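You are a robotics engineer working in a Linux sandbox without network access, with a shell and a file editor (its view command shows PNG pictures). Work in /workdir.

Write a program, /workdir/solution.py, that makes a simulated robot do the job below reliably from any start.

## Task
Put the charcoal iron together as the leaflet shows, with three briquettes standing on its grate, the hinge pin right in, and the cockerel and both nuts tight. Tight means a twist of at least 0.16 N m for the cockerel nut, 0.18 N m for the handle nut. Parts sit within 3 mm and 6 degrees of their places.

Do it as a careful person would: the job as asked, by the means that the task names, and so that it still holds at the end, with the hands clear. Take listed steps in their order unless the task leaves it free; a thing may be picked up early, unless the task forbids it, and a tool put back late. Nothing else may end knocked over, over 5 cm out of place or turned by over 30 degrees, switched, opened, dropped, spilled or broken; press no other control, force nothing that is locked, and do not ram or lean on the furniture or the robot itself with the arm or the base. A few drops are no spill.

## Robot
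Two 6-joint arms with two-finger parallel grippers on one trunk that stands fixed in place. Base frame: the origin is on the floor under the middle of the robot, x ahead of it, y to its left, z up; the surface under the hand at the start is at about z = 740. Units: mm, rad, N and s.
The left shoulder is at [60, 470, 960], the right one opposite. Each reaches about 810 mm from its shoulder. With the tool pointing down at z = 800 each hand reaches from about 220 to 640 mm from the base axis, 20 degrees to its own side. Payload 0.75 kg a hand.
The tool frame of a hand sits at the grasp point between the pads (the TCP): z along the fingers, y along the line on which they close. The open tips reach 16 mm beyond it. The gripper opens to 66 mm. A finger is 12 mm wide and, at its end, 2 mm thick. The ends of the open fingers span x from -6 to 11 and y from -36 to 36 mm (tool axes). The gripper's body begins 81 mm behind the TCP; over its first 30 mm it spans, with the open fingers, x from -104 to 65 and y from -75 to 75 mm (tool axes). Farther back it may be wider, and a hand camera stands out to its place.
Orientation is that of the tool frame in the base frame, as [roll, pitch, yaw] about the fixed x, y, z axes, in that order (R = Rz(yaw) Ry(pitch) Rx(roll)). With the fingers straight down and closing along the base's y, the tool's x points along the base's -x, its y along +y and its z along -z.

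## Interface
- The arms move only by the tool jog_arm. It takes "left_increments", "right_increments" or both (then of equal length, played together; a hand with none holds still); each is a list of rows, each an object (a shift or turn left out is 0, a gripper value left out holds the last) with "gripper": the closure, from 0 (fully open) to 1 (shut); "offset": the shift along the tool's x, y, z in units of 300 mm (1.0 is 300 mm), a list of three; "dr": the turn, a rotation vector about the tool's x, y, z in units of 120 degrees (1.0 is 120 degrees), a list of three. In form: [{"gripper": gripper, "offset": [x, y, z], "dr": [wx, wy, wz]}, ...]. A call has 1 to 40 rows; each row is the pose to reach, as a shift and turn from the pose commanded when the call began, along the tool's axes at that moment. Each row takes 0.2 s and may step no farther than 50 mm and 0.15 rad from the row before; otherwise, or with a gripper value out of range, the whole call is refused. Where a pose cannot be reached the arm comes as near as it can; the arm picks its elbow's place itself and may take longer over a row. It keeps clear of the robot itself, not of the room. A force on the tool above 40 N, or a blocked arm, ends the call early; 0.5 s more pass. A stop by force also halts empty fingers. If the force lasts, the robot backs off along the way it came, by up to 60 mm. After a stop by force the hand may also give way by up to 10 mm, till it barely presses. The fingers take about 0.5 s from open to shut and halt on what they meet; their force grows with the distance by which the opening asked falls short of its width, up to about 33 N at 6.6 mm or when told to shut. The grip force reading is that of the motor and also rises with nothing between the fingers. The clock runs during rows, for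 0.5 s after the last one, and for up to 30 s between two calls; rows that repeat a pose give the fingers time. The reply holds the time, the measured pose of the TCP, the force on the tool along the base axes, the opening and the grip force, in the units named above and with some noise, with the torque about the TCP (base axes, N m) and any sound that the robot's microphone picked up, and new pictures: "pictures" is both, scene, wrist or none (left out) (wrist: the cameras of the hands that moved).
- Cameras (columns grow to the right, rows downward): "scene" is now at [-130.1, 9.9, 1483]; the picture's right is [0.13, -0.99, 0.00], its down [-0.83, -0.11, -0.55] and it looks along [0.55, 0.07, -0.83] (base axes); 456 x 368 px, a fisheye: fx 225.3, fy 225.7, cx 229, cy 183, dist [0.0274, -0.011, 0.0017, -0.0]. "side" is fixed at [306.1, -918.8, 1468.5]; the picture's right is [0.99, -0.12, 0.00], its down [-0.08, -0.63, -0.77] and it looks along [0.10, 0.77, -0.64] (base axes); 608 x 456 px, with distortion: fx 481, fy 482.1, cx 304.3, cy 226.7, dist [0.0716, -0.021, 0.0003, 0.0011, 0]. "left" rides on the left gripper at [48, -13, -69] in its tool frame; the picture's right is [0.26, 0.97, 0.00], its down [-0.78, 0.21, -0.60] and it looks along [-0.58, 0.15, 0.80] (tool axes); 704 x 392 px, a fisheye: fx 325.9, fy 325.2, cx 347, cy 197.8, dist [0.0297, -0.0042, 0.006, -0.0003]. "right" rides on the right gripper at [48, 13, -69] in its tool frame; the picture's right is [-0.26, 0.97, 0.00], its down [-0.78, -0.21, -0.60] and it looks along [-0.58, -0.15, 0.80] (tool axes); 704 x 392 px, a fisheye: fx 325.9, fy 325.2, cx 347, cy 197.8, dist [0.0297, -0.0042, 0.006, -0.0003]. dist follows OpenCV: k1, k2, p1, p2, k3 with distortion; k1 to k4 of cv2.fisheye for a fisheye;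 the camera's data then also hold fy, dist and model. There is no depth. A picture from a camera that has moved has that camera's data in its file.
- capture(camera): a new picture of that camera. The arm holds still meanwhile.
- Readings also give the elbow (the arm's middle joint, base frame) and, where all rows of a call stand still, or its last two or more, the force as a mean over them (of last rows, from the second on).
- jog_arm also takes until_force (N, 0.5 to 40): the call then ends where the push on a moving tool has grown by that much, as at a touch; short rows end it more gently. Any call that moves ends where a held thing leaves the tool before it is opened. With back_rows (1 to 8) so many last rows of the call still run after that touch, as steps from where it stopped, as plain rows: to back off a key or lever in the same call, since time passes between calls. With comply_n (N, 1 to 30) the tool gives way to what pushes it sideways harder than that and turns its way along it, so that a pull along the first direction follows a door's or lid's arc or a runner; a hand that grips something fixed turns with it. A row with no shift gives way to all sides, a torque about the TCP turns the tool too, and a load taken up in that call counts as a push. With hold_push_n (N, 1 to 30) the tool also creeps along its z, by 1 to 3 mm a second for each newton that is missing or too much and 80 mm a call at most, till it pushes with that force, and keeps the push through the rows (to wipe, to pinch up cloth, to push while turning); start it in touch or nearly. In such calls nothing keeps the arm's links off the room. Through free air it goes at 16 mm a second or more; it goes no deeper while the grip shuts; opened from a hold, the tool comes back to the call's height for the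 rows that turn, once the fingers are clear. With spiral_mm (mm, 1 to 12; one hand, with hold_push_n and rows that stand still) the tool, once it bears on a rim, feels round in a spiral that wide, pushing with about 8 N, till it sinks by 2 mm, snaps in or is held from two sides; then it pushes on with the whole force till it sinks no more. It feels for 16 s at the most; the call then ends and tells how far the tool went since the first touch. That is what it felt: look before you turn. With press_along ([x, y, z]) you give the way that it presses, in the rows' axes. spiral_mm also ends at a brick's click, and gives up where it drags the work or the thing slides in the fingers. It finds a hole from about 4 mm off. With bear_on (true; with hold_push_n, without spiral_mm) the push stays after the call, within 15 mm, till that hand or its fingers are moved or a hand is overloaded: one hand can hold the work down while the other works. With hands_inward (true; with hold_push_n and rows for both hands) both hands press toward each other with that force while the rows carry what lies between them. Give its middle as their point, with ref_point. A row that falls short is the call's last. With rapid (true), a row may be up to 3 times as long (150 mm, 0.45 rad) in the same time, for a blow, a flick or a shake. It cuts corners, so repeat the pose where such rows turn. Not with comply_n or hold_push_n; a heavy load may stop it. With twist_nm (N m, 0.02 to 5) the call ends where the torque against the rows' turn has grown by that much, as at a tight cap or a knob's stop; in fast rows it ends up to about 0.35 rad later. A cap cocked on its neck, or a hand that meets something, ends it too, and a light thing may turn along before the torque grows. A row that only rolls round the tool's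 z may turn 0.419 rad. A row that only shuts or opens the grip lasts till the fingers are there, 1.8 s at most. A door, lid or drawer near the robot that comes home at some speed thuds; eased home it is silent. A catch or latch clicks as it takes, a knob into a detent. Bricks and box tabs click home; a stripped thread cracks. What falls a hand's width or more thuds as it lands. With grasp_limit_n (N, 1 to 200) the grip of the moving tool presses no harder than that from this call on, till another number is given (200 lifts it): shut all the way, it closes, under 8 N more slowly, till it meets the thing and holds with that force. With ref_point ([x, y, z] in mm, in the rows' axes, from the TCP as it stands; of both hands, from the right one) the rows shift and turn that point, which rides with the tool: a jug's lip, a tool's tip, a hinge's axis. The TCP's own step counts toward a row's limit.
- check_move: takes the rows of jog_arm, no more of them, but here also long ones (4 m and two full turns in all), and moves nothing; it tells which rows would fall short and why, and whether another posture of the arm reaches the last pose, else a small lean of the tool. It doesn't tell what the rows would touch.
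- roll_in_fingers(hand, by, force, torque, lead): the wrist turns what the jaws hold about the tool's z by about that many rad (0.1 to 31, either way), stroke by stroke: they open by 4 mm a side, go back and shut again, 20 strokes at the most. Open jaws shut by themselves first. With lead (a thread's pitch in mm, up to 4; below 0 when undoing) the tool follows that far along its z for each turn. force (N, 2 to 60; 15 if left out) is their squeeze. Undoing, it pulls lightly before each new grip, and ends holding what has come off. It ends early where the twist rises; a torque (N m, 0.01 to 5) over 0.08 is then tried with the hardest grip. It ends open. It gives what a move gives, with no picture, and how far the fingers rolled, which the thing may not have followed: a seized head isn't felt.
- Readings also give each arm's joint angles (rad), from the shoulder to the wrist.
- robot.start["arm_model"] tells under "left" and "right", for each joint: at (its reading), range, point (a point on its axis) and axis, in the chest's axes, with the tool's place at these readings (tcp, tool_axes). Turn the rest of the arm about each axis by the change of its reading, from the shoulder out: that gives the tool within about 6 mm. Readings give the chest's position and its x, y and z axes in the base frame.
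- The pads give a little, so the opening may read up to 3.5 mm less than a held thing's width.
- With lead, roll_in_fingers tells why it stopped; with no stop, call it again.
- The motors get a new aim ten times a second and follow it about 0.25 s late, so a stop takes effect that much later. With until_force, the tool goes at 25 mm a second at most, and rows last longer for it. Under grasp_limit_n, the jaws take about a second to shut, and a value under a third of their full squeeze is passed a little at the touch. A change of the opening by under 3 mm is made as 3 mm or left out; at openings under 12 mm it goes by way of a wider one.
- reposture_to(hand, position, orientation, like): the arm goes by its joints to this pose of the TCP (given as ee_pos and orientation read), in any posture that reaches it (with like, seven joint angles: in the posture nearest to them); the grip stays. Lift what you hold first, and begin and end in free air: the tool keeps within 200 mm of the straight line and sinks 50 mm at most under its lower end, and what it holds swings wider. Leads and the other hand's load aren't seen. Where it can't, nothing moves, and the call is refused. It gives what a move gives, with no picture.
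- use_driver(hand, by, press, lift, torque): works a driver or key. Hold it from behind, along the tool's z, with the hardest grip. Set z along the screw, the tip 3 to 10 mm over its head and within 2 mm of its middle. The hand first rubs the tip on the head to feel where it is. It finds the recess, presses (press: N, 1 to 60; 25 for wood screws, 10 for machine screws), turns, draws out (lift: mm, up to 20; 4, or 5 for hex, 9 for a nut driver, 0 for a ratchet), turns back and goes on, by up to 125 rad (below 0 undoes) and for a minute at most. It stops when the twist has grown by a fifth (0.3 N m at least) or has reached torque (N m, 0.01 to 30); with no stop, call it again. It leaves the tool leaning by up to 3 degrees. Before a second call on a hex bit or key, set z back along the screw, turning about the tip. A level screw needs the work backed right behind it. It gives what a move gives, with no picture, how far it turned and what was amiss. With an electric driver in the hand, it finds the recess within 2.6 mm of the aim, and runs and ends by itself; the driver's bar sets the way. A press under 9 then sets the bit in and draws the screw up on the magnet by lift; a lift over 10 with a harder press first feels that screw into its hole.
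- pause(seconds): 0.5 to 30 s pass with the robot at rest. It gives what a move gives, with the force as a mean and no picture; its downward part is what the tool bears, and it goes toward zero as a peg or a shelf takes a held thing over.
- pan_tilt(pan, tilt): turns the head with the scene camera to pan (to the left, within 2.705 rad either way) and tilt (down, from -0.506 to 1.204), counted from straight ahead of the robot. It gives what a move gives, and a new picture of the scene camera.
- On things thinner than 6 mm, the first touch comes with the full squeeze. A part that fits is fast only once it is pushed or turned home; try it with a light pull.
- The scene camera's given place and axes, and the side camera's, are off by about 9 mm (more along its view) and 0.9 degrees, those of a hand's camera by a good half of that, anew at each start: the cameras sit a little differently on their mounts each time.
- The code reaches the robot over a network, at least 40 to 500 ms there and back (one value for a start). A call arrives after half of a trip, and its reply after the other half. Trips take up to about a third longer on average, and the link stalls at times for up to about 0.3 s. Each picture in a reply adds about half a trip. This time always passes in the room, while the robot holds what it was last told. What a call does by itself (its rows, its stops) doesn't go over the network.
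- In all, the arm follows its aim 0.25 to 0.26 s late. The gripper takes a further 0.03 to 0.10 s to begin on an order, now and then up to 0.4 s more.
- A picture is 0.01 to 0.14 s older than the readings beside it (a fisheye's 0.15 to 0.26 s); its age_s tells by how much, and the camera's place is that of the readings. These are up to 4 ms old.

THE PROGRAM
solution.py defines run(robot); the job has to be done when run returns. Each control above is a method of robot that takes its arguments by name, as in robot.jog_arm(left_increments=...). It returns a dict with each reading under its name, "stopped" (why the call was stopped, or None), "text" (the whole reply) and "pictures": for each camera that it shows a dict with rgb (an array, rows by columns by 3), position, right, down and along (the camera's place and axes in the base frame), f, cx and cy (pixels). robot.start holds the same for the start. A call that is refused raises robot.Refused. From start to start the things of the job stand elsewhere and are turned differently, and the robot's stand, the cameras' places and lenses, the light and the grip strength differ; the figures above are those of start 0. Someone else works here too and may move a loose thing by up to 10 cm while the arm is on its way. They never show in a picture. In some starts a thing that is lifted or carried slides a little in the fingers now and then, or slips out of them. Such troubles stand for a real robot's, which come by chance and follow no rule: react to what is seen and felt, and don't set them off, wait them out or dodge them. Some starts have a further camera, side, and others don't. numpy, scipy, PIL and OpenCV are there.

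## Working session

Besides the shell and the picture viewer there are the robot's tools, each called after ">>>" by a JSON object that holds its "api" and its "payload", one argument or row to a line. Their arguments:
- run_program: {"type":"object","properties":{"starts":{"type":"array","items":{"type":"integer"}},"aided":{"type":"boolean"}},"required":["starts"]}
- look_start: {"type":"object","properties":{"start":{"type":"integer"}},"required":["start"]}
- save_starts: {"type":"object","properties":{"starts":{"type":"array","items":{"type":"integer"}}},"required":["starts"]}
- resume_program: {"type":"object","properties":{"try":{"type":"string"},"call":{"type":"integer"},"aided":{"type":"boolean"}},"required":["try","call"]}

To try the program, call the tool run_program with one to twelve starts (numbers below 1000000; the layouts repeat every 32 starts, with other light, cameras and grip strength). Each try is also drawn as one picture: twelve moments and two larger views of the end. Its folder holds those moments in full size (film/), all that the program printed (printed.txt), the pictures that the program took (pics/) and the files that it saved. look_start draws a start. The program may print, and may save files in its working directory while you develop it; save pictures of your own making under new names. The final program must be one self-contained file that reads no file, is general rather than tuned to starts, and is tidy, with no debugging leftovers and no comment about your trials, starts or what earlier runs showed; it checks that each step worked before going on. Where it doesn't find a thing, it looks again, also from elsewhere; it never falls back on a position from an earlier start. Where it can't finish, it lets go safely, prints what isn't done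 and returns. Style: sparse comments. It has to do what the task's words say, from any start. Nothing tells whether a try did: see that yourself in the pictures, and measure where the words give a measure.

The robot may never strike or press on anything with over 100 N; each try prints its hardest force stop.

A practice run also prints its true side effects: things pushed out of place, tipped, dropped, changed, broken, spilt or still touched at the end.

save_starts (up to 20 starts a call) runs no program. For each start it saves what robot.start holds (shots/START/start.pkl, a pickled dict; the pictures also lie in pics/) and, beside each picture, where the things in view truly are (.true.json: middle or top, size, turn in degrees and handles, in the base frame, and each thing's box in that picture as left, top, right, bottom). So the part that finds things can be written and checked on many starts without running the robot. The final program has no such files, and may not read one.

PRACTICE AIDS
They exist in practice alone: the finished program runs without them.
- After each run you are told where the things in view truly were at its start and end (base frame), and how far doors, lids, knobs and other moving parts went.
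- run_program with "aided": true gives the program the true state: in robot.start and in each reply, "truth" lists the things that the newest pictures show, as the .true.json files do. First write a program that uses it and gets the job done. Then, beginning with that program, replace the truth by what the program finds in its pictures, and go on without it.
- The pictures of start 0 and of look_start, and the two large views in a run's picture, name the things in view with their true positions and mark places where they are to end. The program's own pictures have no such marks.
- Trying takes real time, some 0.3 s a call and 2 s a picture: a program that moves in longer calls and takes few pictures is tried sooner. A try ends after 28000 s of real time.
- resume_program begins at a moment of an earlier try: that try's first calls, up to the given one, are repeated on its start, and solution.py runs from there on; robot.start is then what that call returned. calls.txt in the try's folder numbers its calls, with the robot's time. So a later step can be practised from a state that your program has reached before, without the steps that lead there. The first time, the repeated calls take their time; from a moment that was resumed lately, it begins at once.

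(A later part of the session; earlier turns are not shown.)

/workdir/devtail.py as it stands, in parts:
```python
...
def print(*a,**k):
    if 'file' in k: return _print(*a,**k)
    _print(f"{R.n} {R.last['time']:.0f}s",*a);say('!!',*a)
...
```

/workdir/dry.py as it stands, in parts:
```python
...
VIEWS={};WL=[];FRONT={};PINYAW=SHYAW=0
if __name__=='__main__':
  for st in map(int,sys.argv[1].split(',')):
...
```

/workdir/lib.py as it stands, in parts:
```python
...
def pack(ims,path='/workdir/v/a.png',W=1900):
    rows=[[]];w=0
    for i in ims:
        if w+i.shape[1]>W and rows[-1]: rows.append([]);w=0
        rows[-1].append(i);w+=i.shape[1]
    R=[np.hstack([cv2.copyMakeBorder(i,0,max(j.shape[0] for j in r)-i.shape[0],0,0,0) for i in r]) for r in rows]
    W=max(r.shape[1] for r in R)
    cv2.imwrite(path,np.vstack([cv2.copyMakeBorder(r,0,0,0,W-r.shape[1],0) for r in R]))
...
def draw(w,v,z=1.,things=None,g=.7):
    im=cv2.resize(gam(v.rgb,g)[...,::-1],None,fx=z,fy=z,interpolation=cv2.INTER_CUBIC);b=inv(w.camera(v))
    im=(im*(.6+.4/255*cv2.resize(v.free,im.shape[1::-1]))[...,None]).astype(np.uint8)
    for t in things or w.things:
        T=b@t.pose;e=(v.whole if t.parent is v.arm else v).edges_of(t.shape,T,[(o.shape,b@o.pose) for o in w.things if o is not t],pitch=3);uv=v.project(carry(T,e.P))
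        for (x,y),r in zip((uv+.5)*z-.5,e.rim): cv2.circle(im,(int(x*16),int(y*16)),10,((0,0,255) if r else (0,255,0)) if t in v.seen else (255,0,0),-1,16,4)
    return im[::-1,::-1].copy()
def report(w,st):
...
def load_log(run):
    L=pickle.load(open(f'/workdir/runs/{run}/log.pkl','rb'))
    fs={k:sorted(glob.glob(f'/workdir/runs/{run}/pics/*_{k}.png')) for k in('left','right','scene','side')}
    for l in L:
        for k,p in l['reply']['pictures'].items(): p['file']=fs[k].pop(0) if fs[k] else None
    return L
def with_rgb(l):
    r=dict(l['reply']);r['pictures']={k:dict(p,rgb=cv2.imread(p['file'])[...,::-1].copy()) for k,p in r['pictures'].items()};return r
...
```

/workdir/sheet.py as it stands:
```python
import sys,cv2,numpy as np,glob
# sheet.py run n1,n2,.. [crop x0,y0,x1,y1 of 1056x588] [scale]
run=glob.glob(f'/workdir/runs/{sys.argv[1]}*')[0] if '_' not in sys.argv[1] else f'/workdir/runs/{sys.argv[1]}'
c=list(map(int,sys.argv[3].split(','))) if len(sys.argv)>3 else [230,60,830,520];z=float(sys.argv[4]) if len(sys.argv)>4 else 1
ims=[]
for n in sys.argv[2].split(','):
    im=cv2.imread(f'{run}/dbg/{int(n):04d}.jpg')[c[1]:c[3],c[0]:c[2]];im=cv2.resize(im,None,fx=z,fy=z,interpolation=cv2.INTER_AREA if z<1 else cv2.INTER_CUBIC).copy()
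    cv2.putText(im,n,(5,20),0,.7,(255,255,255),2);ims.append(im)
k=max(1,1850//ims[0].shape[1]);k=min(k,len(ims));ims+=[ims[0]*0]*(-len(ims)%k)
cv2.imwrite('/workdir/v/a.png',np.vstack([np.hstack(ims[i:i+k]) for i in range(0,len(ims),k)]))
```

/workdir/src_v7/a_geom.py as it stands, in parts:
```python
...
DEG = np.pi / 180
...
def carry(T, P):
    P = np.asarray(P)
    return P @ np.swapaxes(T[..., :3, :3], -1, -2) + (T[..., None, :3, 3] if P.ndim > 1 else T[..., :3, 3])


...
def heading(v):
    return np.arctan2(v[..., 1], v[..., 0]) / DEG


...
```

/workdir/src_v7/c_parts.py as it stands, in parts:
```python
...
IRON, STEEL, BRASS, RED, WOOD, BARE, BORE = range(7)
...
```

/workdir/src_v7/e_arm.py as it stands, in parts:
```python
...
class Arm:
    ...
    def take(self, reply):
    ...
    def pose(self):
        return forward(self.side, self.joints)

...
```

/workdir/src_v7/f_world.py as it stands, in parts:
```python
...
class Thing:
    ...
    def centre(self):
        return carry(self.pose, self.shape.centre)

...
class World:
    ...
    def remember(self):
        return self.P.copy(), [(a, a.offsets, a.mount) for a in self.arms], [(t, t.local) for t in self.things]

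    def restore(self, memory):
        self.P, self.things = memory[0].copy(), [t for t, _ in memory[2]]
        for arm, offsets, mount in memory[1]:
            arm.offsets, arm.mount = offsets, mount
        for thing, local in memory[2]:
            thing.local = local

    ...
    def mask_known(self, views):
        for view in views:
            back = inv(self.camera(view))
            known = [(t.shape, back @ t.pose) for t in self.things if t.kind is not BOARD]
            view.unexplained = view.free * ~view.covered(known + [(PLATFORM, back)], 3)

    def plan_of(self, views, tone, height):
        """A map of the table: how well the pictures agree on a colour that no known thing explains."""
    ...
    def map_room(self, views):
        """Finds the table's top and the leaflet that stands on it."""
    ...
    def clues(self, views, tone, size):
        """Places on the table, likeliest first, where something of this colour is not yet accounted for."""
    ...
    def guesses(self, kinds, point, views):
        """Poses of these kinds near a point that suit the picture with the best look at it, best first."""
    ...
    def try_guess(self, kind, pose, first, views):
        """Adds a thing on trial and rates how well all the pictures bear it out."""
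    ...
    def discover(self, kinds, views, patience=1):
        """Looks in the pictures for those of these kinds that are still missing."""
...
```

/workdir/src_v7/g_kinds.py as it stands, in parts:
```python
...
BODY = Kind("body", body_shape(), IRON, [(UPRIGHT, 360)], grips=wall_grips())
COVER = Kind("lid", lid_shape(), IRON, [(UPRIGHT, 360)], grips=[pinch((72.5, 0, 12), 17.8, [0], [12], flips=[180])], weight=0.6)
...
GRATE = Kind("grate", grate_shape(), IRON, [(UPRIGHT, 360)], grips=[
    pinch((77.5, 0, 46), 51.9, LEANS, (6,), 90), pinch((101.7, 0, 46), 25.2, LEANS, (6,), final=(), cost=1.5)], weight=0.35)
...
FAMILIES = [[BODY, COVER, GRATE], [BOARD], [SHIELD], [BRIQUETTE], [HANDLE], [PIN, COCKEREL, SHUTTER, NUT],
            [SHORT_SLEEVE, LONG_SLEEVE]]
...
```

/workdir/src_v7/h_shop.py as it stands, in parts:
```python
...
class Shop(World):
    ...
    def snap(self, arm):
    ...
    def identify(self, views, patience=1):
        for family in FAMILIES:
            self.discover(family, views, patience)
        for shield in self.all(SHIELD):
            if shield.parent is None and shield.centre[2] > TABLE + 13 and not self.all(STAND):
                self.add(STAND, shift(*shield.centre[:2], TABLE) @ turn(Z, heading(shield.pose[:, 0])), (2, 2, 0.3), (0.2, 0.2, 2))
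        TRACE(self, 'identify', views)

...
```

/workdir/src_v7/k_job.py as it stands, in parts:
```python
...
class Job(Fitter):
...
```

View /workdir/runs/030_start134/film.png

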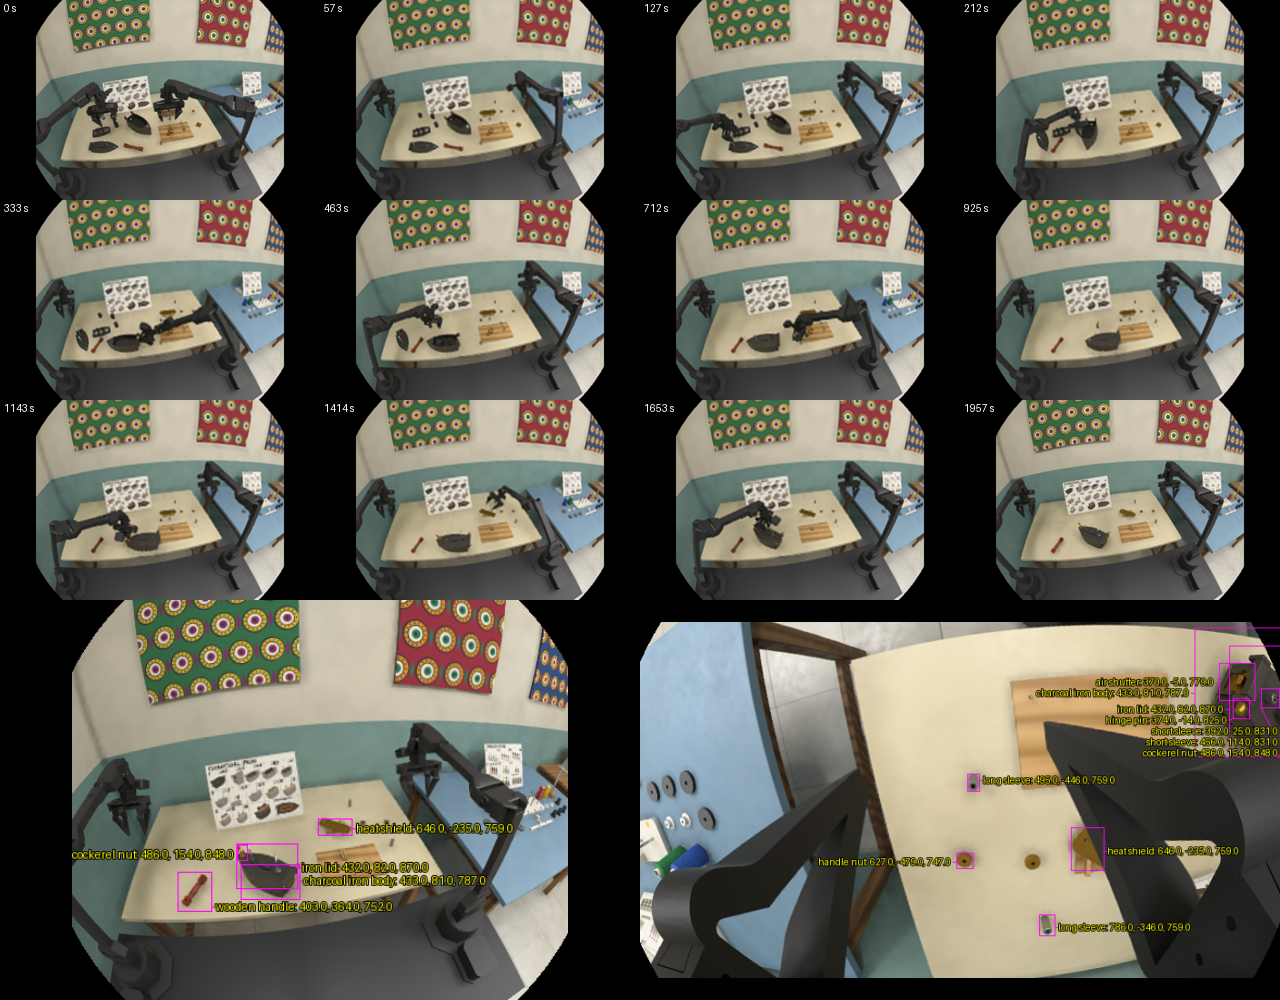

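```bash
cd /workdir && python3 sheet.py 030_start134 545,553,554,589 0,0,1056,588 .58; cat lib.py; sed -n '/^68[0-9] /,$p' runs/030_start148/trace.txt | cut -c1-220 | head -60
```

```text
import pickle,json,glob,time,os,sys
from plot import plot,grid
for f in sorted(glob.glob('/workdir/src/*.py')): exec(compile(open(f).read(),f,'exec'))
def TRACE(*a): pass
np.set_printoptions(linewidth=200,suppress=True,precision=2)
TR=pickle.load(open('/workdir/truth0.pkl','rb'))
def gam(im,g=.6): return (255*(im/255.)**g).astype(np.uint8)
def pack(ims,path='/workdir/v/a.png',W=1900):
    rows=[[]];w=0
    for i in ims:
        if w+i.shape[1]>W and rows[-1]: rows.append([]);w=0
        rows[-1].append(i);w+=i.shape[1]
    R=[np.hstack([cv2.copyMakeBorder(i,0,max(j.shape[0] for j in r)-i.shape[0],0,0,0) for i in r]) for r in rows]
    W=max(r.shape[1] for r in R)
    cv2.imwrite(path,np.vstack([cv2.copyMakeBorder(r,0,0,0,W-r.shape[1],0) for r in R]))
def rpose(r,h): return frame(r[h+'_ee_pos'],Rotation.from_euler('xyz',r[h+'_orientation']).as_matrix())
TN={'body':'charcoal iron body','lid':'iron lid','grate':'fire grate','briquette':'charcoal briquette','shutter':'air shutter','hinge pin':'hinge pin','cockerel':'cockerel nut','short sleeve':'short sleeve','long sleeve':'long sleeve','shield':'heat shield','handle':'wooden handle','nut':'handle nut'}
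def draw(w,v,z=1.,things=None,g=.7):
    im=cv2.resize(gam(v.rgb,g)[...,::-1],None,fx=z,fy=z,interpolation=cv2.INTER_CUBIC);b=inv(w.camera(v))
    im=(im*(.6+.4/255*cv2.resize(v.free,im.shape[1::-1]))[...,None]).astype(np.uint8)
    for t in things or w.things:
        T=b@t.pose;e=(v.whole if t.parent is v.arm else v).edges_of(t.shape,T,[(o.shape,b@o.pose) for o in w.things if o is not t],pitch=3);uv=v.project(carry(T,e.P))
        for (x,y),r in zip((uv+.5)*z-.5,e.rim): cv2.circle(im,(int(x*16),int(y*16)),10,((0,0,255) if r else (0,255,0)) if t in v.seen else (255,0,0),-1,16,4)
    return im[::-1,::-1].copy()
def report(w,st):
    out=[];A=[];B=[]
    near=lambda t:min((np.array(x['centre']) for x in TR[st%32] if x['name']==TN.get(t.kind.name)),key=lambda c:norm(c-t.centre))
    ts=[t for t in w.things if t.kind.name in TN]
    D=np.array([t.centre-near(t) for t in ts]);C=np.array([np.r_[t.centre[:2]-[450,0],300] for t in ts])/300;ok=norm(D,axis=1)<18
    M=np.linalg.lstsq(C[ok],D[ok],rcond=None)[0];R=D-C@M
    for k in [k for f in FAMILIES for k in f]:
        if len(w.all(k))<k.count: out.append(f'MISSING {k.name}')
        for t in w.all(k):
            if t in ts:
                d=R[ts.index(t)]
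                out.append(f"{k.name[:3]}{100*getattr(t,'rating',0):.0f}"+(f' {np.round(d,0)}' if norm(d)>2.5 and not(k is NUT and norm(d)>30) else ''))
    return ' '.join(out)+f' off {M[2].round()}'
def load_log(run):
    L=pickle.load(open(f'/workdir/runs/{run}/log.pkl','rb'))
    fs={k:sorted(glob.glob(f'/workdir/runs/{run}/pics/*_{k}.png')) for k in('left','right','scene','side')}
    for l in L:
        for k,p in l['reply']['pictures'].items(): p['file']=fs[k].pop(0) if fs[k] else None
    return L
def with_rgb(l):
    r=dict(l['reply']);r['pictures']={k:dict(p,rgb=cv2.imread(p['file'])[...,::-1].copy()) for k,p in r['pictures'].items()};return r
def survey_log(run,n=14):
    L=load_log(run);w=Planner(SimpleNamespace(start=L[0]['reply']));V=[]
    for l in L[1:]:
        for k in l['reply']['pictures']:
            if k in('left','right') and len(V)<n:
                a=w.arms[k=='right'];a.take(with_rgb(l));V.append(w.open_view(a))
    return w,V

class Pk(pickle.Pickler):
    def persistent_id(s,o):
        if isinstance(o,Kind): return 'K',o.name
        if isinstance(o,Shape):
            return next(('S',k.name) for k in KINDS if k.shape is o)
        if isinstance(o,View) or type(o).__name__=='Recorder': return 'N',''
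        if isinstance(o,Grip) and id(o) in GRIPID: return 'G',GRIPID[id(o)]
class Unpk(pickle.Unpickler):
    def find_class(s,m,n): return globals()[n] if n in('Job','Planner','Arm','Thing','Grip') else Job if n=='Dry' else super().find_class(m,n)
    def persistent_load(s,p):
        K={k.name:k for k in KINDS}
        return K[p[1]] if p[0]=='K' else K[p[1]].shape if p[0]=='S' else K[p[1][0]].grips[p[1][1]] if p[0]=='G' else None
KINDS=[k for f in FAMILIES for k in f]+[STAND,LEAFLET]
GRIPID={id(g):(k.name,i) for k in KINDS for i,g in enumerate(k.grips)}
def dump(w,path):
    for a in w.arms: a.reply=dict(a.reply,pictures={})
    Pk(open(path,'wb')).dump(w)
def why(w,t,pose=None,way=None,top=6):
    pose=t.pose if pose is None else pose;k=t.kind;rows=[]
    for arm in w.arms:
        for g in w.grips(k,arm):
            if way is not None and not g.final: continue
            c=effort(arm,pose@k.same@g.T,g.opening,k.weight)
            for s in np.argsort(c)[:24]:
                if np.isfinite(c[s]):
                    e,gaps=w.hindrance(arm,t,pose@k.same[s],g,LIFTS if way is None else way,())
                    worst=sorted(gaps.items(),key=lambda x:x[1])[:2]
                    rows.append((c[s]+e if np.isfinite(e) else 99-min(gaps.values(),default=-50),f"{arm.name[0]} g{k.grips.index(g)} w{g.width} lean{angle((pose@k.same[s]@g.T)[:3,2],-Z):.0f} c{c[s]:.1f} e{e:.1f} "+' '.join(f"{'table' if o is None else 'platform' if o is PLATFORM else o.kind.name}{v:.1f}" for o,v in worst)))
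    print(' ',k.name,carry(pose,k.shape.centre).round(),len(rows),'options');[print('    ',r[1]) for r in sorted(rows)[:top]]
def load(path): return Unpk(open(path,'rb')).load()
def topview(w,extra=(),z=.6):
    im=cv2.cvtColor(np.uint8(150+100*(w.inland>0)),cv2.COLOR_GRAY2BGR);im=cv2.resize(im,None,fx=3*z,fy=3*z)
    px=lambda P:np.int32(cell_of(P)*3*z)
    for t in w.things: cv2.fillConvexPoly(im,cv2.convexHull(px(carry(t.pose,t.shape.corners))),[(60,60,60),(200,120,0),(0,170,220),(0,0,200),(130,180,230),(255,255,255)][t.kind.tone]) if t.kind in FIXED else 0
    for t in w.things: cv2.fillConvexPoly(im,cv2.convexHull(px(carry(t.pose,t.shape.corners))),[(60,60,60),(200,120,0),(0,170,220),(0,0,200),(130,180,230),(255,255,255)][t.kind.tone]) if t.kind not in FIXED else 0
    for P,c in extra: cv2.polylines(im,[cv2.convexHull(px(P))],True,c,1)
    return im.transpose(1,0,2)[::-1,::-1][:,int(120*z):-int(120*z)].copy()
class Unpk2(Unpk):
    def persistent_load(s,p): return globals()[p[1]] if p[0]=='C' else KINDS[[k.name for k in KINDS].index(p[1][0])].grips[0] if p[0]=='G' else super().persistent_load(p)
def loadck(run,n): return Unpk2(open(f'/workdir/runs/{run}/ck/{n}.pkl','rb')).load()
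def rectify(v,T,xs,ys,z,k=8):
    x,y=np.meshgrid(np.arange(xs[0],xs[1],1/k),np.arange(ys[1],ys[0],-1/k));uv=v.project(carry(T,np.dstack([x,y,0*x+z]).reshape(-1,3))).reshape(*x.shape,2)
    im=cv2.remap(gam(v.rgb)[...,::-1].copy(),np.float32(uv),None,cv2.INTER_CUBIC)
    for a in range(int(np.ceil(xs[0]/10))*10,xs[1],10): cv2.line(im,((a-xs[0])*k,0),((a-xs[0])*k,12),(0,0,255));cv2.putText(im,str(a),((a-xs[0])*k+2,24),0,.45,(0,0,255))
    for a in range(int(np.ceil(ys[0]/10))*10,ys[1],10): cv2.line(im,(0,(ys[1]-a)*k),(12,(ys[1]-a)*k),(0,0,255));cv2.putText(im,str(a),(14,(ys[1]-a)*k),0,.45,(0,0,255))
    return im
class Unpk3(Unpk2):
    def persistent_load(s,p): return STEPS[p[1]] if p[0]=='T' else [k for k in KINDS if k.name==p[1][0]][0].grips[p[1][1]] if p[0]=='G' else super().persistent_load(p)
    def find_class(s,m,n): return globals()[n] if n=='Fitting' else super().find_class(m,n)
def loadck(run,n):
    w=Unpk3(open(f'/workdir/runs/{run}/ck/{n}.pkl','rb')).load();w.__dict__.setdefault('screens',[]);return w
def cks(run): return sorted(int(os.path.basename(f)[:-4]) for f in glob.glob(f'/workdir/runs/{run}/ck/*.pkl'))
def pictures(w,L,a,b):
    "yields (n,arm) with the logged reply taken, for the calls a<n<=b that have a picture"
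    for l in L:
        if a<l['n']<=b:
            r=with_rgb(l)
            for arm in w.arms: arm.take(r)
            for k in r['pictures']:
                if k in('left','right'): yield l['n'],w.arms[k=='right']
681 1654s look r shield:0.97/0.29[-3.  -1.1  0. ][ 0.4  0.6 -0.4]
686 1663s lost shield[ 664. -158.  759.]
686 1663s == CK 10 cpu182
688 1673s identify missing []
688 1673s plan shield[ 652. -168.  759.] NONE
689 1676s look r shield:0.87/0.76[-0.4  0.6 -0.2][ 0.3 -0.2 -0.2]
689 1676s !! Trying again: no way was found to bring the shield to its seat
689 1676s == CK 10 cpu183
689 1676s plan shield[ 652. -169.  759.] r41@[ 652. -169.] r40@[396.  24.]
691 1685s look r shield:0.92/0.50[-1.5 -0.1  0.4][-1.  -1.6 -0.4]
692 1687s look r shield:0.92/0.54[-1.1 -0.3  1.1][-0.5 -0.9 -0.2]
693 1689s look r shield:0.86/0.58[-0.2  0.   0.1][-0.3 -0.1 -0.1]
695 1691s reached r gap58.9 F[3. 2. 2.] [1.6 1.2 1.4]
696 1693s close r gap53.4 F[-1. -1.  3.] w54
697 1695s look r shield:0.85/0.55[-0.4  0.2 -7.3][ 0.2 -0.5 -0.1]
697 1695s == CK 10 cpu184
697 1695s plan shield[ 652. -170.  806.] r39@[ 652. -170.] r40@[396.  24.]
698 1701s !! Trying again: the right arm was halted: stopped in row 22 (right hand): the held thing left the tool; the commanded pose is now the measured one
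698 1701s lost shield[539. -79. 957.]
699 1702s == CK 10 cpu184
702 1711s identify missing []
702 1711s plan shield[ 550. -125.  744.] NONE
702 1711s !! Trying again: the shield is out of reach
702 1711s == CK 10 cpu186
702 1711s plan shield[ 550. -125.  744.] NONE
702 1711s !! Trying again: the shield is out of reach
702 1711s == CK 10 cpu186
702 1711s plan shield[ 550. -125.  744.] NONE
702 1711s !! Trying again: the shield is out of reach
702 1711s == CK 10 cpu186
702 1711s plan shield[ 550. -125.  744.] NONE
702 1711s !! Trying again: the shield is out of reach
702 1711s == CK 10 cpu186
702 1711s plan shield[ 550. -125.  744.] NONE
702 1711s !! Trying again: the shield is out of reach
702 1711s == CK 10 cpu187
702 1711s plan shield[ 550. -125.  744.] NONE
702 1711s !! Trying again: the shield is out of reach
```

View /workdir/v/a.png

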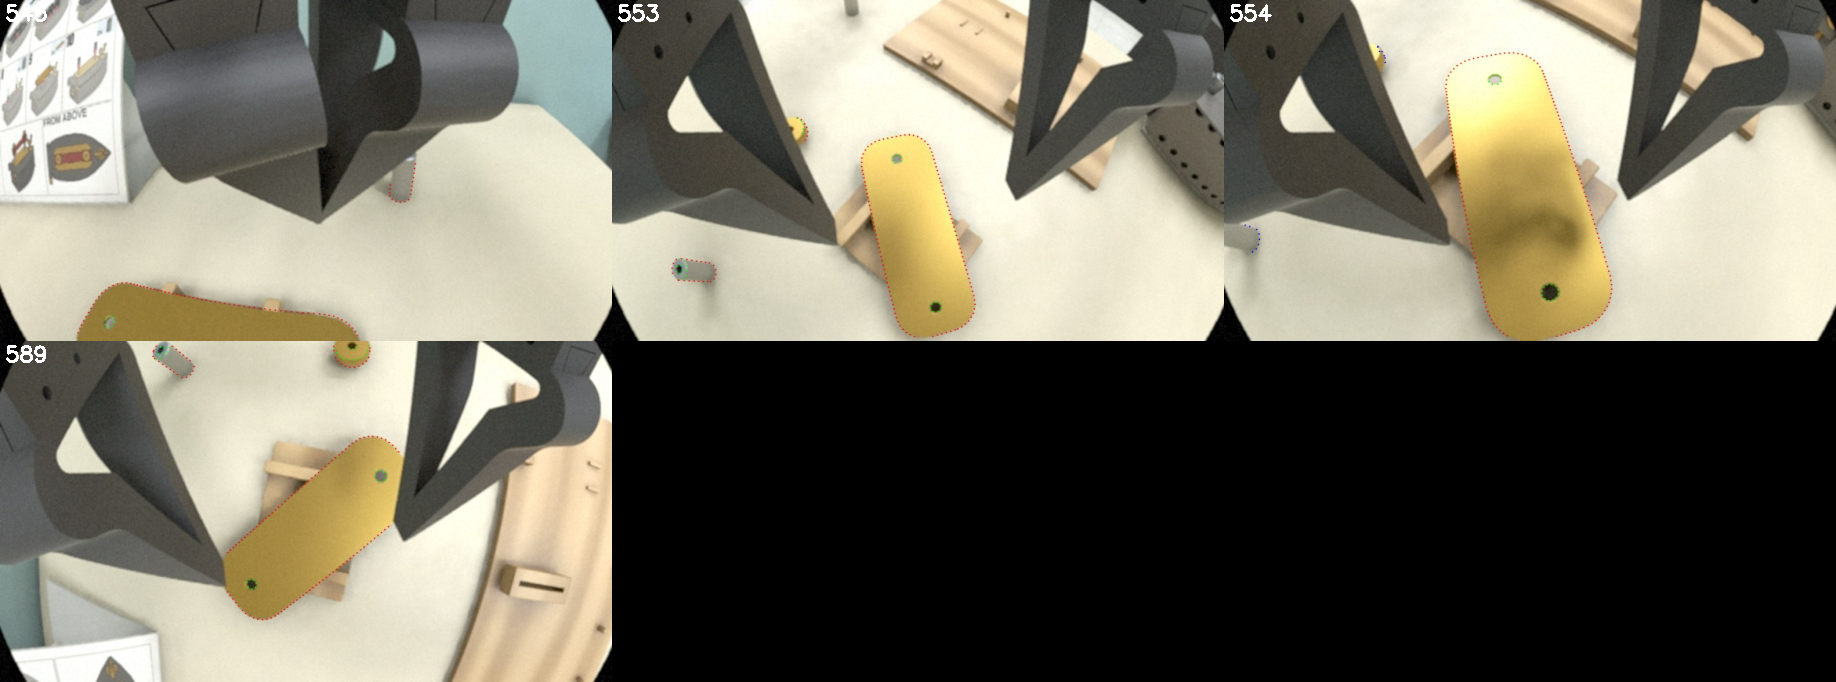

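```bash
cd /workdir && for n in 172 397 588; do grep -n -B8 -A14 "^$n .*!!" runs/030_start148/trace.txt | cut -d- -f2- | cut -c1-200; echo; done; grep -h "slipped\|left the tool" runs/02*/trace.txt | cut -c1-160
```

```text
164 452s seated grate[397. 142. 779.] [ 0.7 -0.5 -0.3] [ 0.  -0.1 -0. ] score0.49 n1276 share0.53
164 452s == CK 2 cpu90
164 452s plan briquette[584. 257. 762.] l15@[584. 257.] l15@[400. 186.]
166 463s look l briquette:0.88/0.60[ 0.2 -0.5 -0.9][-0.5  0.1 -0.6]
167 466s look l briquette:0.78/0.75[ 0.5 -0.6 -0.4][ 0.2  0.  -0.5]
168 467s look l briquette:0.79/0.79[-0.2  0.  -0.2][ 0.2  0.1 -0.2]
170 470s reached l gap42.6 F[ 0. -1.  2.] [-0.1 -0.4 -0. ]
171 472s close l gap32.2 F[ 0. -1.  5.] w32.9
131:172 474s !! Trying again: the left arm was halted: stopped in row 5 (left hand): the held thing left the tool; the commanded pose is now the measured one
172 474s lost briquette[584. 257. 809.]
173 475s == CK 2 cpu91
176 483s identify missing []
176 483s plan briquette[584. 257. 762.] l0@[584. 257.] l0@[400. 186.]
178 491s look l briquette:0.85/0.91[ 0.4  3.5 -0.7][-0.1 -0.2 -0.6]
179 493s look l briquette:0.85/1.00[-0.2  0.1 -0.7][-0.   0.   0.2]
180 495s look l briquette:0.83/1.00[ 0.1  0.1 -0.2][ 0.1 -0.   0.1]
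182 497s reached l gap44.4 F[-1.  0.  1.] [ 0.3 -1.2 -0.3]
183 499s close l gap32.2 F[-6.  2.  2.] w32.9
184 501s look l briquette:0.67/1.00[ 0.1 -0.2 -0. ][-0.   0.3  0.2]
184 501s == CK 2 cpu92
184 501s plan briquette[583. 260. 815.] l0@[583. 260.] l0@[400. 186.]
186 509s look l body:0.60/0.16[0.  0.7 0.1][ 0.5 -0.1 -0.1] briquette:0.43/1.00[ 0.   0.4 -2.8][0.2 0.  0. ]
187 512s look l body:0.69/0.34[ 0.4 -0.9 -1.1][-0.4 -0.3  0.1] briquette:0.58/1.00[ 0.1  0.  -2.1][ 0.1 -0.  -0.2]

390 975s look r cockerel:0.59/1.00[-0.5 -0.9 -0.1][-0.6 -0.1 -0.1]
390 975s == CK 7 cpu131
390 975s plan cockerel[ 370. -510.  748.] r48@[ 370. -510.] r52@[580.  60.] l25@[580.  60.] l25@[400. 270.] l0@[400. 270.] l0@[401. 127.]
391 986s look r cockerel:0.70/0.78[-0.9 -1.5  1.2][-0.1  0.1 -0.4]
392 988s look r cockerel:0.56/1.00[ 0.5 -0.5  0.8][0.2 0.4 0.5]
393 990s look r cockerel:0.48/1.00[ 0.5 -0.3  0.6][ 0.2 -0.6  0.2]
395 993s reached r gap46.4 F[-0.  1.  5.] [ 0.1 -0.8 -0.1]
396 994s close r gap38.0 F[3. 0. 6.] w35.5
320:397 996s !! Trying again: the right arm was halted: stopped in row 4 (right hand): the held thing left the tool; the commanded pose is now the measured one
397 996s lost cockerel[ 371. -509.  778.]
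398 997s == CK 7 cpu138
400 1004s identify missing []
400 1004s plan cockerel[ 371. -510.  750.] r40@[ 371. -510.] r60@[580.  60.] l25@[580.  60.] l25@[400. 270.] l0@[400. 270.] l0@[401. 127.]
403 1027s look r cockerel:0.64/1.00[ 0.2 -1.5  0.1][-1.2  0.3 -0.2]
404 1029s look r cockerel:0.59/1.00[-0.7  0.3 -0.7][0.4 0.8 0.4]
405 1031s look r cockerel:0.56/1.00[-0.2 -0.1  0. ][-0.1  0.7  0.2]
407 1033s reached r gap45.8 F[-5. -1.  4.] [ 0.1 -0.5  1. ]
408 1035s close r gap35.7 F[-1.  0.  5.] w35.5
409 1037s look r cockerel:-
409 1037s == CK 7 cpu148
409 1037s plan cockerel[ 370. -512.  805.] r40@[ 370. -512.] r60@[580.  60.] l25@[580.  60.] l25@[400. 270.] l0@[400. 270.] l0@[401. 127.]
411 1050s look r cockerel:-
415 1056s bear r gap35.4 F[-4. -4.  7.] -0.2 [-1.5 -0.5 -3.3]

581 1400s look l short sleeve:0.60/0.35[-1.  -2.3 -2.4][1.6 1.3 1.2]
582 1402s look l short sleeve:0.56/0.53[-0.  -2.2 -1.1][ 1.9 -0.3 -1.4]
583 1404s look l short sleeve:0.55/1.00[0.1 0.3 0.1][ 1.3 -0.1 -0.6]
585 1407s reached l gap20.6 F[ 0. -2.  2.] [-0.5  0.2 -0.5]
586 1408s close l gap14.8 F[-1.  2.  4.] w16.2
587 1410s look l short sleeve:0.71/0.77[0.2 0.2 0.7][-0.1 -0.1 -0.4]
587 1410s == CK 9 cpu166
587 1410s plan short sleeve[ 342. -148.  804.] l44@[ 342. -148.] l45@[430. 240.] l0@[430. 240.] l0@[399.  79.]
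444:588 1414s !! Trying again: the left arm was halted: stopped in row 4 (left hand): the held thing left the tool; the commanded pose is now the measured one
588 1414s lost short sleeve[ 340. -147.  881.]
589 1415s == CK 9 cpu167
593 1427s identify missing []
593 1427s plan short sleeve[ 345. -125.  748.] r45@[ 345. -125.] r45@[580.   0.] l45@[580.   0.] l45@[400. 240.] l0@[400. 240.] l0@[399.  79.]
596 1442s look r short sleeve:0.61/1.00[ 1.3 -4.   1.5][ 0.5  0.1 -3.1]
597 1444s look r short sleeve:0.61/0.96[-0.2 -0.6  0.4][-0.1  0.1  1.2]
598 1445s look r short sleeve:0.59/1.00[-0.1 -1.   0.2][0.1 1.6 0.1]
600 1448s reached r gap26.1 F[-2. -3.  5.] [-1.4  1.   0.4]
601 1449s close r gap14.2 F[-2. -2.  4.] w16.2
602 1451s look r short sleeve:0.74/0.62[ 0.1 -1.   0.9][-1.2  0.5 -2.9]
602 1451s == CK 9 cpu170
602 1451s plan short sleeve[ 345. -125.  801.] r45@[ 345. -125.] r46@[580.   0.] l45@[580.   0.] l45@[400. 240.] l0@[400. 240.] l0@[399.  79.]
605 1466s look r short sleeve:0.60/0.71[-0.3 -0.5 -0.1][ 0.  -0.2 -2.2]
609 1471s bear r gap14.2 F[-1. -1.  7.] 1.6 [-1.7 -1.1 -5.1]

231 581s !! Trying again: the left arm was halted: stopped in row 3 (left hand): the held thing left the tool; the commanded pose is now the measured one
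```

View /workdir/runs/030_start148/film.png

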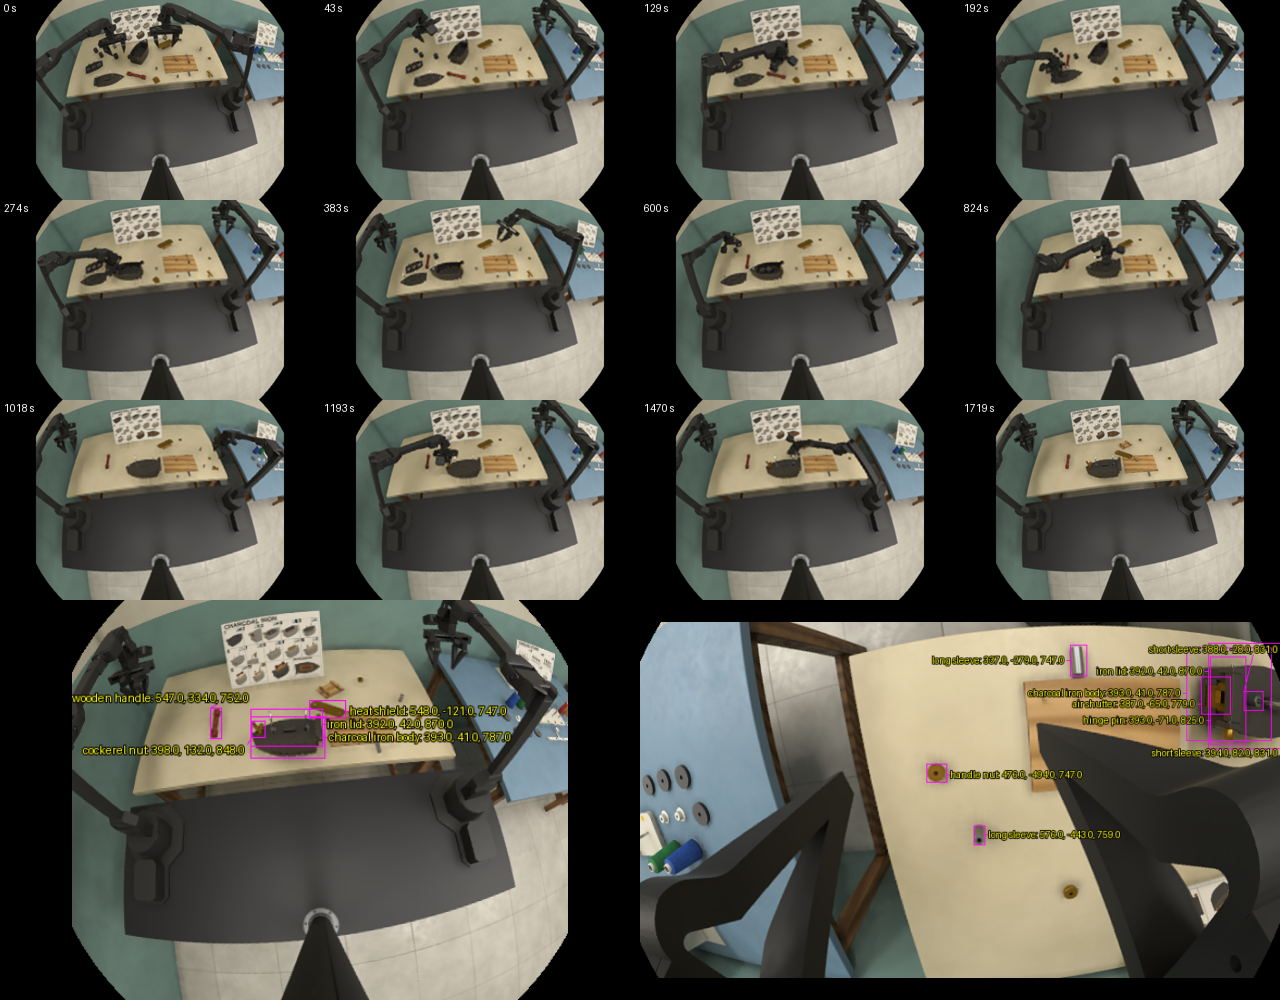

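```bash
cd /workdir && head -30 runs/030_start158/trace.txt | cut -c1-200; ls runs/030_start158/pics | head -30; cat sheet.py; cat t_any.py | head -30; ls t1?.py; 
```

```text
0 0s == CK 0 cpu1
22 80s identify missing ['grate', 'briquette']
22 80s identify missing ['grate', 'briquette']
48 213s identify missing ['grate', 'briquette']
48 213s == CK 0 cpu63
48 213s drags [563.  57.]105 l[121.  48.]n12->[431. 161.]73c1 l[ -7. -38.]n7->[399. 127.]36c1
48 213s plan handle[384. 120. 752.] l0@[384. 120.] l0@[490. 540.]
51 240s look l handle:0.84/0.66[-0.1 -0.1 -1.8][ 0.  1. -0.]
52 243s look l handle:0.70/0.67[-0.5  0.4 -1. ][ 0.3  0.1 -0.2]
53 244s look l handle:0.58/0.65[-0.4  0.1 -0.4][ 0.1  0.2 -0.1]
55 248s reached l gap33.0 F[-3.  3.  3.] [ 0.3  1.1 -0.2]
56 248s close l gap21.7 F[-5.  6.  2.] w23.2
57 251s look l handle:0.43/0.63[ 0.  -0.1  0.8][ 0.1 -0.1  0.1]
57 251s plan handle[383. 121. 805.] l0@[383. 121.] l0@[490. 540.]
60 263s look l handle:0.50/0.62[ 1.2 -0.1  0.2][-0.3  0.1 -0.2]
64 269s bear l gap21.7 F[-3. -0.  7.] -1.0 [ 0.6 -0.3 -2.5]
67 273s look l handle:0.80/0.69[ 0.3 -0.4 -1.8][-0.4  0.4 -0.2]
67 273s == CK 0 cpu74
67 273s drags [563.  57.]105 l[154.  39.]n10->[446. 152.]105c0 l[28. 48.]n5->[402. 130.]78c0
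69 287s look l body:0.81/0.40[ 0.4 -0.7  1.6][-0.6  0.  -0.1]
70 289s look l body:0.79/0.30[ 0.2  0.9 -0.1][-0.4 -0.1 -0.2]
71 290s look l body:0.80/0.28[-0.1  0.2  0.2][-0.3  0.1 -0.1]
73 293s reached l gap14.4 F[-2.  2.  2.] [0.7 0.1 0.5]
74 294s close l gap4.0 F[-3.  3.  4.] w4.0
75 299s drag l gap4.0 F[ 11. -10.  -6.] [-2.   2.7 -0.1] [0.1 0.4 0.1] None
75 299s drag l gap4.0 F[ 11. -10.  -6.] [-2.   2.7 -0.1] [0.1 0.4 0.1] None
78 304s look l body:-
79 307s look l body:0.69/0.69[ 0.8  0.4 -0.3][0.1 0.  0.2]
79 307s dragged [447. 149.]105 hand [448. 149.]104 plan [446. 152.]105
79 307s == CK 0 cpu80
000_left.json
000_left.png
000_right.json
000_right.png
000_scene.json
000_scene.png
000_side.json
000_side.png
005_left.json
005_left.png
008_left.json
008_left.png
009_left.json
009_left.png
011_left.json
011_left.png
012_left.json
012_left.png
014_left.json
014_left.png
015_left.json
015_left.png
022_right.json
022_right.png
026_right.json
026_right.png
027_right.json
027_right.png
029_right.json
029_right.png
import sys,cv2,numpy as np,glob
# sheet.py run n1,n2,.. [crop x0,y0,x1,y1 of 1056x588] [scale]
run=glob.glob(f'/workdir/runs/{sys.argv[1]}*')[0] if '_' not in sys.argv[1] else f'/workdir/runs/{sys.argv[1]}'
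c=list(map(int,sys.argv[3].split(','))) if len(sys.argv)>3 else [230,60,830,520];z=float(sys.argv[4]) if len(sys.argv)>4 else 1
ims=[]
for n in sys.argv[2].split(','):
    im=cv2.imread(f'{run}/dbg/{int(n):04d}.jpg')[c[1]:c[3],c[0]:c[2]];im=cv2.resize(im,None,fx=z,fy=z,interpolation=cv2.INTER_AREA if z<1 else cv2.INTER_CUBIC).copy()
    cv2.putText(im,n,(5,20),0,.7,(255,255,255),2);ims.append(im)
k=max(1,1850//ims[0].shape[1]);k=min(k,len(ims));ims+=[ims[0]*0]*(-len(ims)%k)
cv2.imwrite('/workdir/v/a.png',np.vstack([np.hstack(ims[i:i+k]) for i in range(0,len(ims),k)]))
exec(open('/workdir/lib.py').read())
w=loadck('029_start140',745)
t=[a.held for a in w.arms if a.held][0];T=w.anywhere(t);print(T, t.parent.solve(T@inv(t.local)))
t10.py
t11.py
t12.py
t13.py
t14.py
t15.py
t16.py
t17.py
t18.py
t19.py
```

```bash
cd /workdir && cat > sv.py <<'E'
# replay of the first survey: python3 sv.py RUN [debug]
exec(open('/workdir/lib.py').read())
def replay(run,n=14):
    L=load_log(run);w=Job(SimpleNamespace(start=L[0]['reply'],Refused=Trouble));V=[]
    for l in L[1:]:
        for k in l['reply']['pictures']:
            if k in('left','right') and len(V)<n:
                a=w.arms[k=='right'];a.take(with_rgb(l));V.append(w.snap(a))
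    return w,V
if __name__=='__main__':
    DEBUG=len(sys.argv)>2
    for run in sorted(glob.glob('/workdir/runs/'+sys.argv[1])):
        run=os.path.basename(run);t0=time.time();w,V=replay(run)
        for family in FAMILIES[:2]: w.discover(family,V)
        w.map_room(V);w.identify(V);w.identify(V,2)
        print(run,report(w,int(run.split('start')[1])),f'{time.time()-t0:.0f}s',flush=True)
    if DEBUG: pack([draw(w,v,.67) for v in V[:8]])
E
OMP_NUM_THREADS=1 python3 sv.py 030_start158 d | cut -c1-200 | head -70
```

```text
    [483. 405. 765.] grate 0.52
    [582.  18. 765.] body 0.59
    [348. 327. 765.] lid 0.77
    [201. -27. 765.] grate 0.0
    [ 606. -633.  765.] grate 0.0
    [ 513. -576.  765.] grate 0.0
    [201. 150. 765.] grate 0.0
    [696. 441. 765.] body 0.0
    [ 210. -300.  765.] body 0.0
    [ 201. -642.  765.] body 0.0
    [588. 345. 765.] grate 0.0
    [558. 240. 765.] body 0.0
    [201. 654. 765.] grate 0.0
    [ 387. -186.  753.] board 0.57
    [456. 450. 765.] grate 0.0
    [690.   3. 765.] grate 0.0
    [681. 462. 765.] grate 0.0
    [393. -51. 753.] shield 0.0
    [ 558. -183.  753.] shield 0.8
    [681. 462. 765.] briquette 0.69
    [492. 465. 765.] briquette 0.33
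    [438. 429. 765.] briquette 0.36
    [693.  -9. 765.] briquette 0.2
    [735. -63. 765.] briquette 0.0
    [ 729. -513.  765.] briquette 0.0
    [744. -99. 765.] briquette 0.0
    [342. 138. 753.] handle 0.67
    [ 381. -270.  753.] hinge pin 0.49
    [ 591. -342.  753.] nut 0.76
    [ 576. -405.  753.] nut 0.77
    [ 390. -366.  753.] cockerel 0.63
    [729.  27. 753.] hinge pin 0.0
    [387. -66. 753.] shutter 0.73
    [411. -54. 753.] hinge pin 0.0
    [738. -72. 753.] hinge pin 0.26
    [ 705. -141.  753.] hinge pin 0.42
    [705. -87. 753.] hinge pin 0.42
    [702.  27. 753.] hinge pin 0.0
    [ 738. -126.  753.] hinge pin 0.29
    [ 267. -273.  753.] short sleeve 0.69
    [312. -30. 753.] long sleeve 0.75
    [ 693. -285.  753.] long sleeve 0.76
    [ 459. -318.  753.] short sleeve 0.63
    [459. 450. 765.] grate 0.0
    [690.   3. 765.] grate 0.06
    [492. 465. 765.] briquette 0.33
    [438. 429. 765.] briquette 0.35
    [690.  -9. 765.] briquette 0.18
    [ 729. -513.  765.] briquette 0.0
    [735. -63. 765.] briquette 0.3
    [744. -99. 765.] briquette 0.0
    [696. -72. 765.] briquette 0.21
    [ 702. -156.  765.] briquette 0.0
    [648.  21. 765.] briquette 0.34
    [ 567. -531.  765.] briquette 0.15
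    [ 240. -339.  765.] briquette 0.0
    [255. 729. 765.] briquette 0.0
    [636. -33. 765.] briquette 0.0
    [354. 717. 765.] briquette 0.0
030_start158 bod59 lid77 MISSING grate shi80 MISSING briquette bri69 han67 hin50 coc63 shu73 nut76 nut77 sho69 sho63 lon75 lon76 off [-7.  2. -0.] 47s
```

View /workdir/v/a.png

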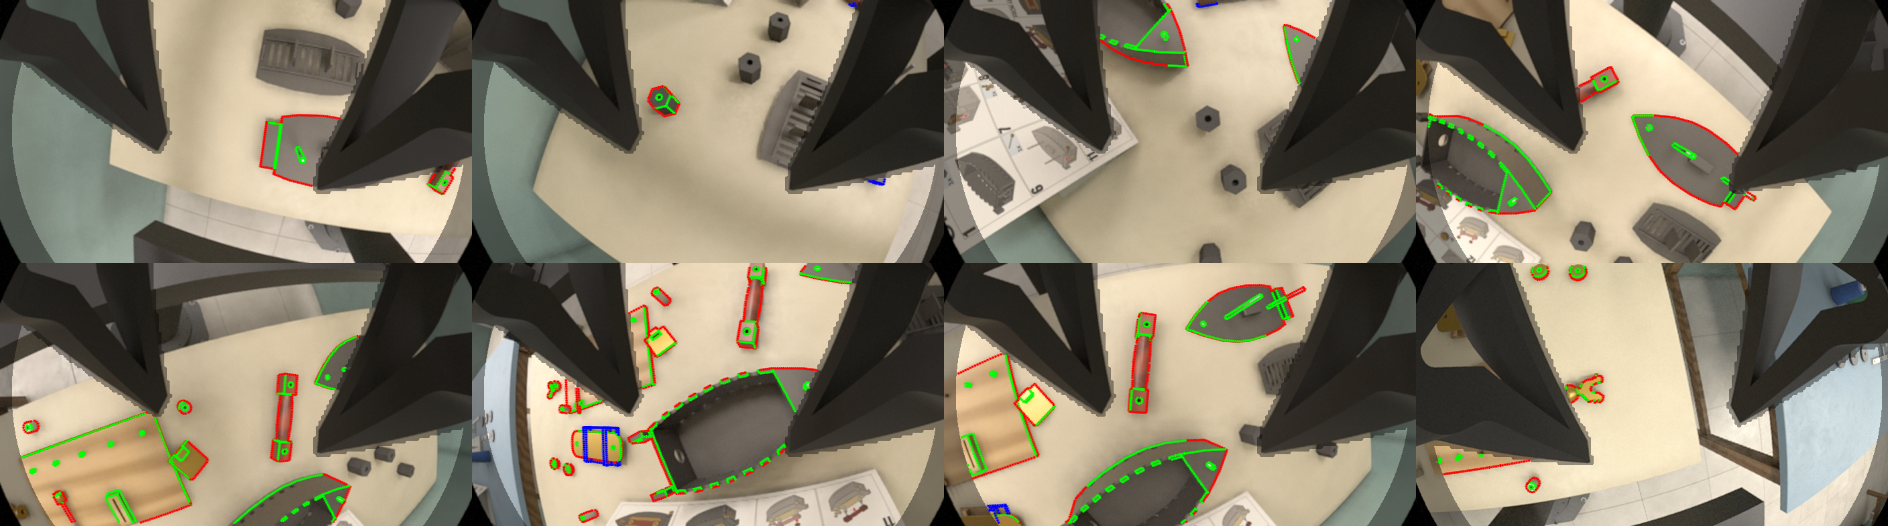

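```bash
cd /workdir && cat > t20.py <<'E'
exec(open('/workdir/sv.py').read().split("if __name__")[0])
w,V=replay('030_start158')
om=World.match
def m(s,view,thing,*a,**k):
    f=om(s,view,thing,*a,**k)
    if thing.kind in (GRATE,) and f.count>0: print('      v',V.index(view),f'sc{f.score:.2f} n{f.count:.0f} sh{f.share:.2f} d{f.doubt:.1f}',f.good,thing.centre.round(),heading(thing.pose[:,0]).round())
    return f
w.mask_known(V)
pts=w.clues(V,IRON,96)[:4];print(pts)
for f in w.guesses([GRATE],pts[0],V)[:6]: print(round(f[0],2),carry(f[2],GRATE.shape.centre).round(),heading(f[2][:,0]).round(),V.index(f[3]))
World.match=m
b=w.remember()
for f in w.guesses([GRATE],pts[0],V)[:3]:
    print(w.try_guess(*f[1:4],V).rating);w.restore(b)
World.match=om
w.discover([BODY,COVER],V);print([a.offsets/DEG for a in w.arms]);w.mask_known(V)
World.match=m
b=w.remember()
for f in w.guesses([GRATE],pts[0],V)[:3]:
    print(w.try_guess(*f[1:4],V).rating);w.restore(b)
pack([np.dstack([v.like[IRON]]*3)[::-1,::-1][::2,::2] for v in V[:7]]+[np.dstack([w.plan_of(V,IRON,25)]*3).transpose(1,0,2)[::-1,::-1]])
E
OMP_NUM_THREADS=1 python3 t20.py | cut -c1-200
```

```text
[array([483., 405., 765.]), array([582.,  18., 765.]), array([348., 327., 765.]), array([201., -27., 765.])]
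0.89 [486. 391. 768.] -90.0 0
0.88 [476. 447. 768.] -90.0 12
0.83 [474. 462. 768.] 90.0 12
0.8 [476. 447. 768.] -80.0 12
0.77 [486. 391. 768.] 90.0 0
0.65 [487. 386. 768.] 100.0 0
      v 0 sc0.57 n1012 sh0.86 d1.1 True [481. 403. 768.] -89.0
      v 1 sc0.47 n643 sh0.58 d1.2 True [479. 404. 768.] -90.0
      v 2 sc0.60 n325 sh0.49 d3.7 True [472. 406. 768.] -89.0
      v 3 sc0.58 n713 sh0.81 d1.1 True [472. 406. 768.] -89.0
      v 6 sc0.57 n331 sh0.49 d0.1 True [472. 406. 768.] -89.0
      v 11 sc0.45 n442 sh0.95 d3.6 True [471. 401. 768.] -90.0
      v 12 sc0.45 n426 sh0.99 d4.2 True [472. 403. 768.] -90.0
      v 13 sc0.40 n214 sh0.58 d1.7 True [472. 402. 768.] -90.0
0.5155666859282269
      v 12 sc0.48 n445 sh0.99 d6.7 True [470. 383. 768.] -88.0
      v 11 sc0.49 n434 sh0.94 d1.2 True [474. 385. 768.] -89.0
      v 13 sc0.51 n198 sh0.49 d0.9 True [468. 388. 768.] -88.0
      v 0 sc0.57 n998 sh0.87 d3.8 True [469. 391. 768.] -88.0
      v 1 sc0.14 n612 sh0.55 d1.1 False [469. 391. 768.] -88.0
      v 2 sc0.59 n331 sh0.52 d13.4 True [462. 402. 768.] -89.0
      v 3 sc0.58 n714 sh0.80 d10.1 True [473. 402. 768.] -90.0
      v 6 sc0.56 n325 sh0.46 d0.1 True [473. 402. 768.] -90.0
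0.49445917720019156
      v 12 sc0.42 n423 sh0.90 d11.5 False [474. 462. 768.] 90.0
0.0
[array([ 0.67,  0.39, -0.46, -2.48,  3.08,  0.65]), array([ 1.26,  0.36, -0.26, -2.62,  1.15,  1.82])]
      v 0 sc0.57 n1010 sh0.86 d1.2 True [470. 402. 768.] -90.0
      v 1 sc0.46 n640 sh0.56 d0.2 True [470. 402. 768.] -90.0
      v 2 sc0.58 n327 sh0.49 d0.7 True [470. 402. 768.] -90.0
      v 3 sc0.57 n720 sh0.84 d1.4 True [470. 402. 768.] -90.0
      v 6 sc0.58 n337 sh0.51 d0.3 True [470. 402. 768.] -90.0
      v 11 sc0.43 n440 sh0.95 d0.2 True [470. 402. 768.] -90.0
      v 12 sc0.41 n429 sh0.99 d0.2 True [470. 402. 768.] -90.0
      v 13 sc0.40 n197 sh0.49 d0.4 True [470. 402. 768.] -90.0
0.5076356706432551
      v 0 sc0.29 n976 sh0.80 d0.3 False [468. 403. 768.] 90.0
0.0
      v 1 sc0.47 n639 sh0.55 d0.6 True [470. 403. 768.] -90.0
      v 0 sc0.56 n1018 sh0.86 d1.0 True [470. 402. 768.] -90.0
      v 2 sc0.59 n325 sh0.49 d0.7 True [470. 402. 768.] -90.0
      v 3 sc0.57 n721 sh0.84 d1.4 True [470. 402. 768.] -90.0
      v 6 sc0.58 n337 sh0.51 d0.3 True [470. 402. 768.] -90.0
      v 11 sc0.43 n440 sh0.95 d0.2 True [470. 402. 768.] -90.0
      v 12 sc0.41 n428 sh0.99 d0.3 True [470. 402. 768.] -90.0
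      v 13 sc0.40 n197 sh0.49 d0.4 True [470. 402. 768.] -90.0
0.5061682067426394
```

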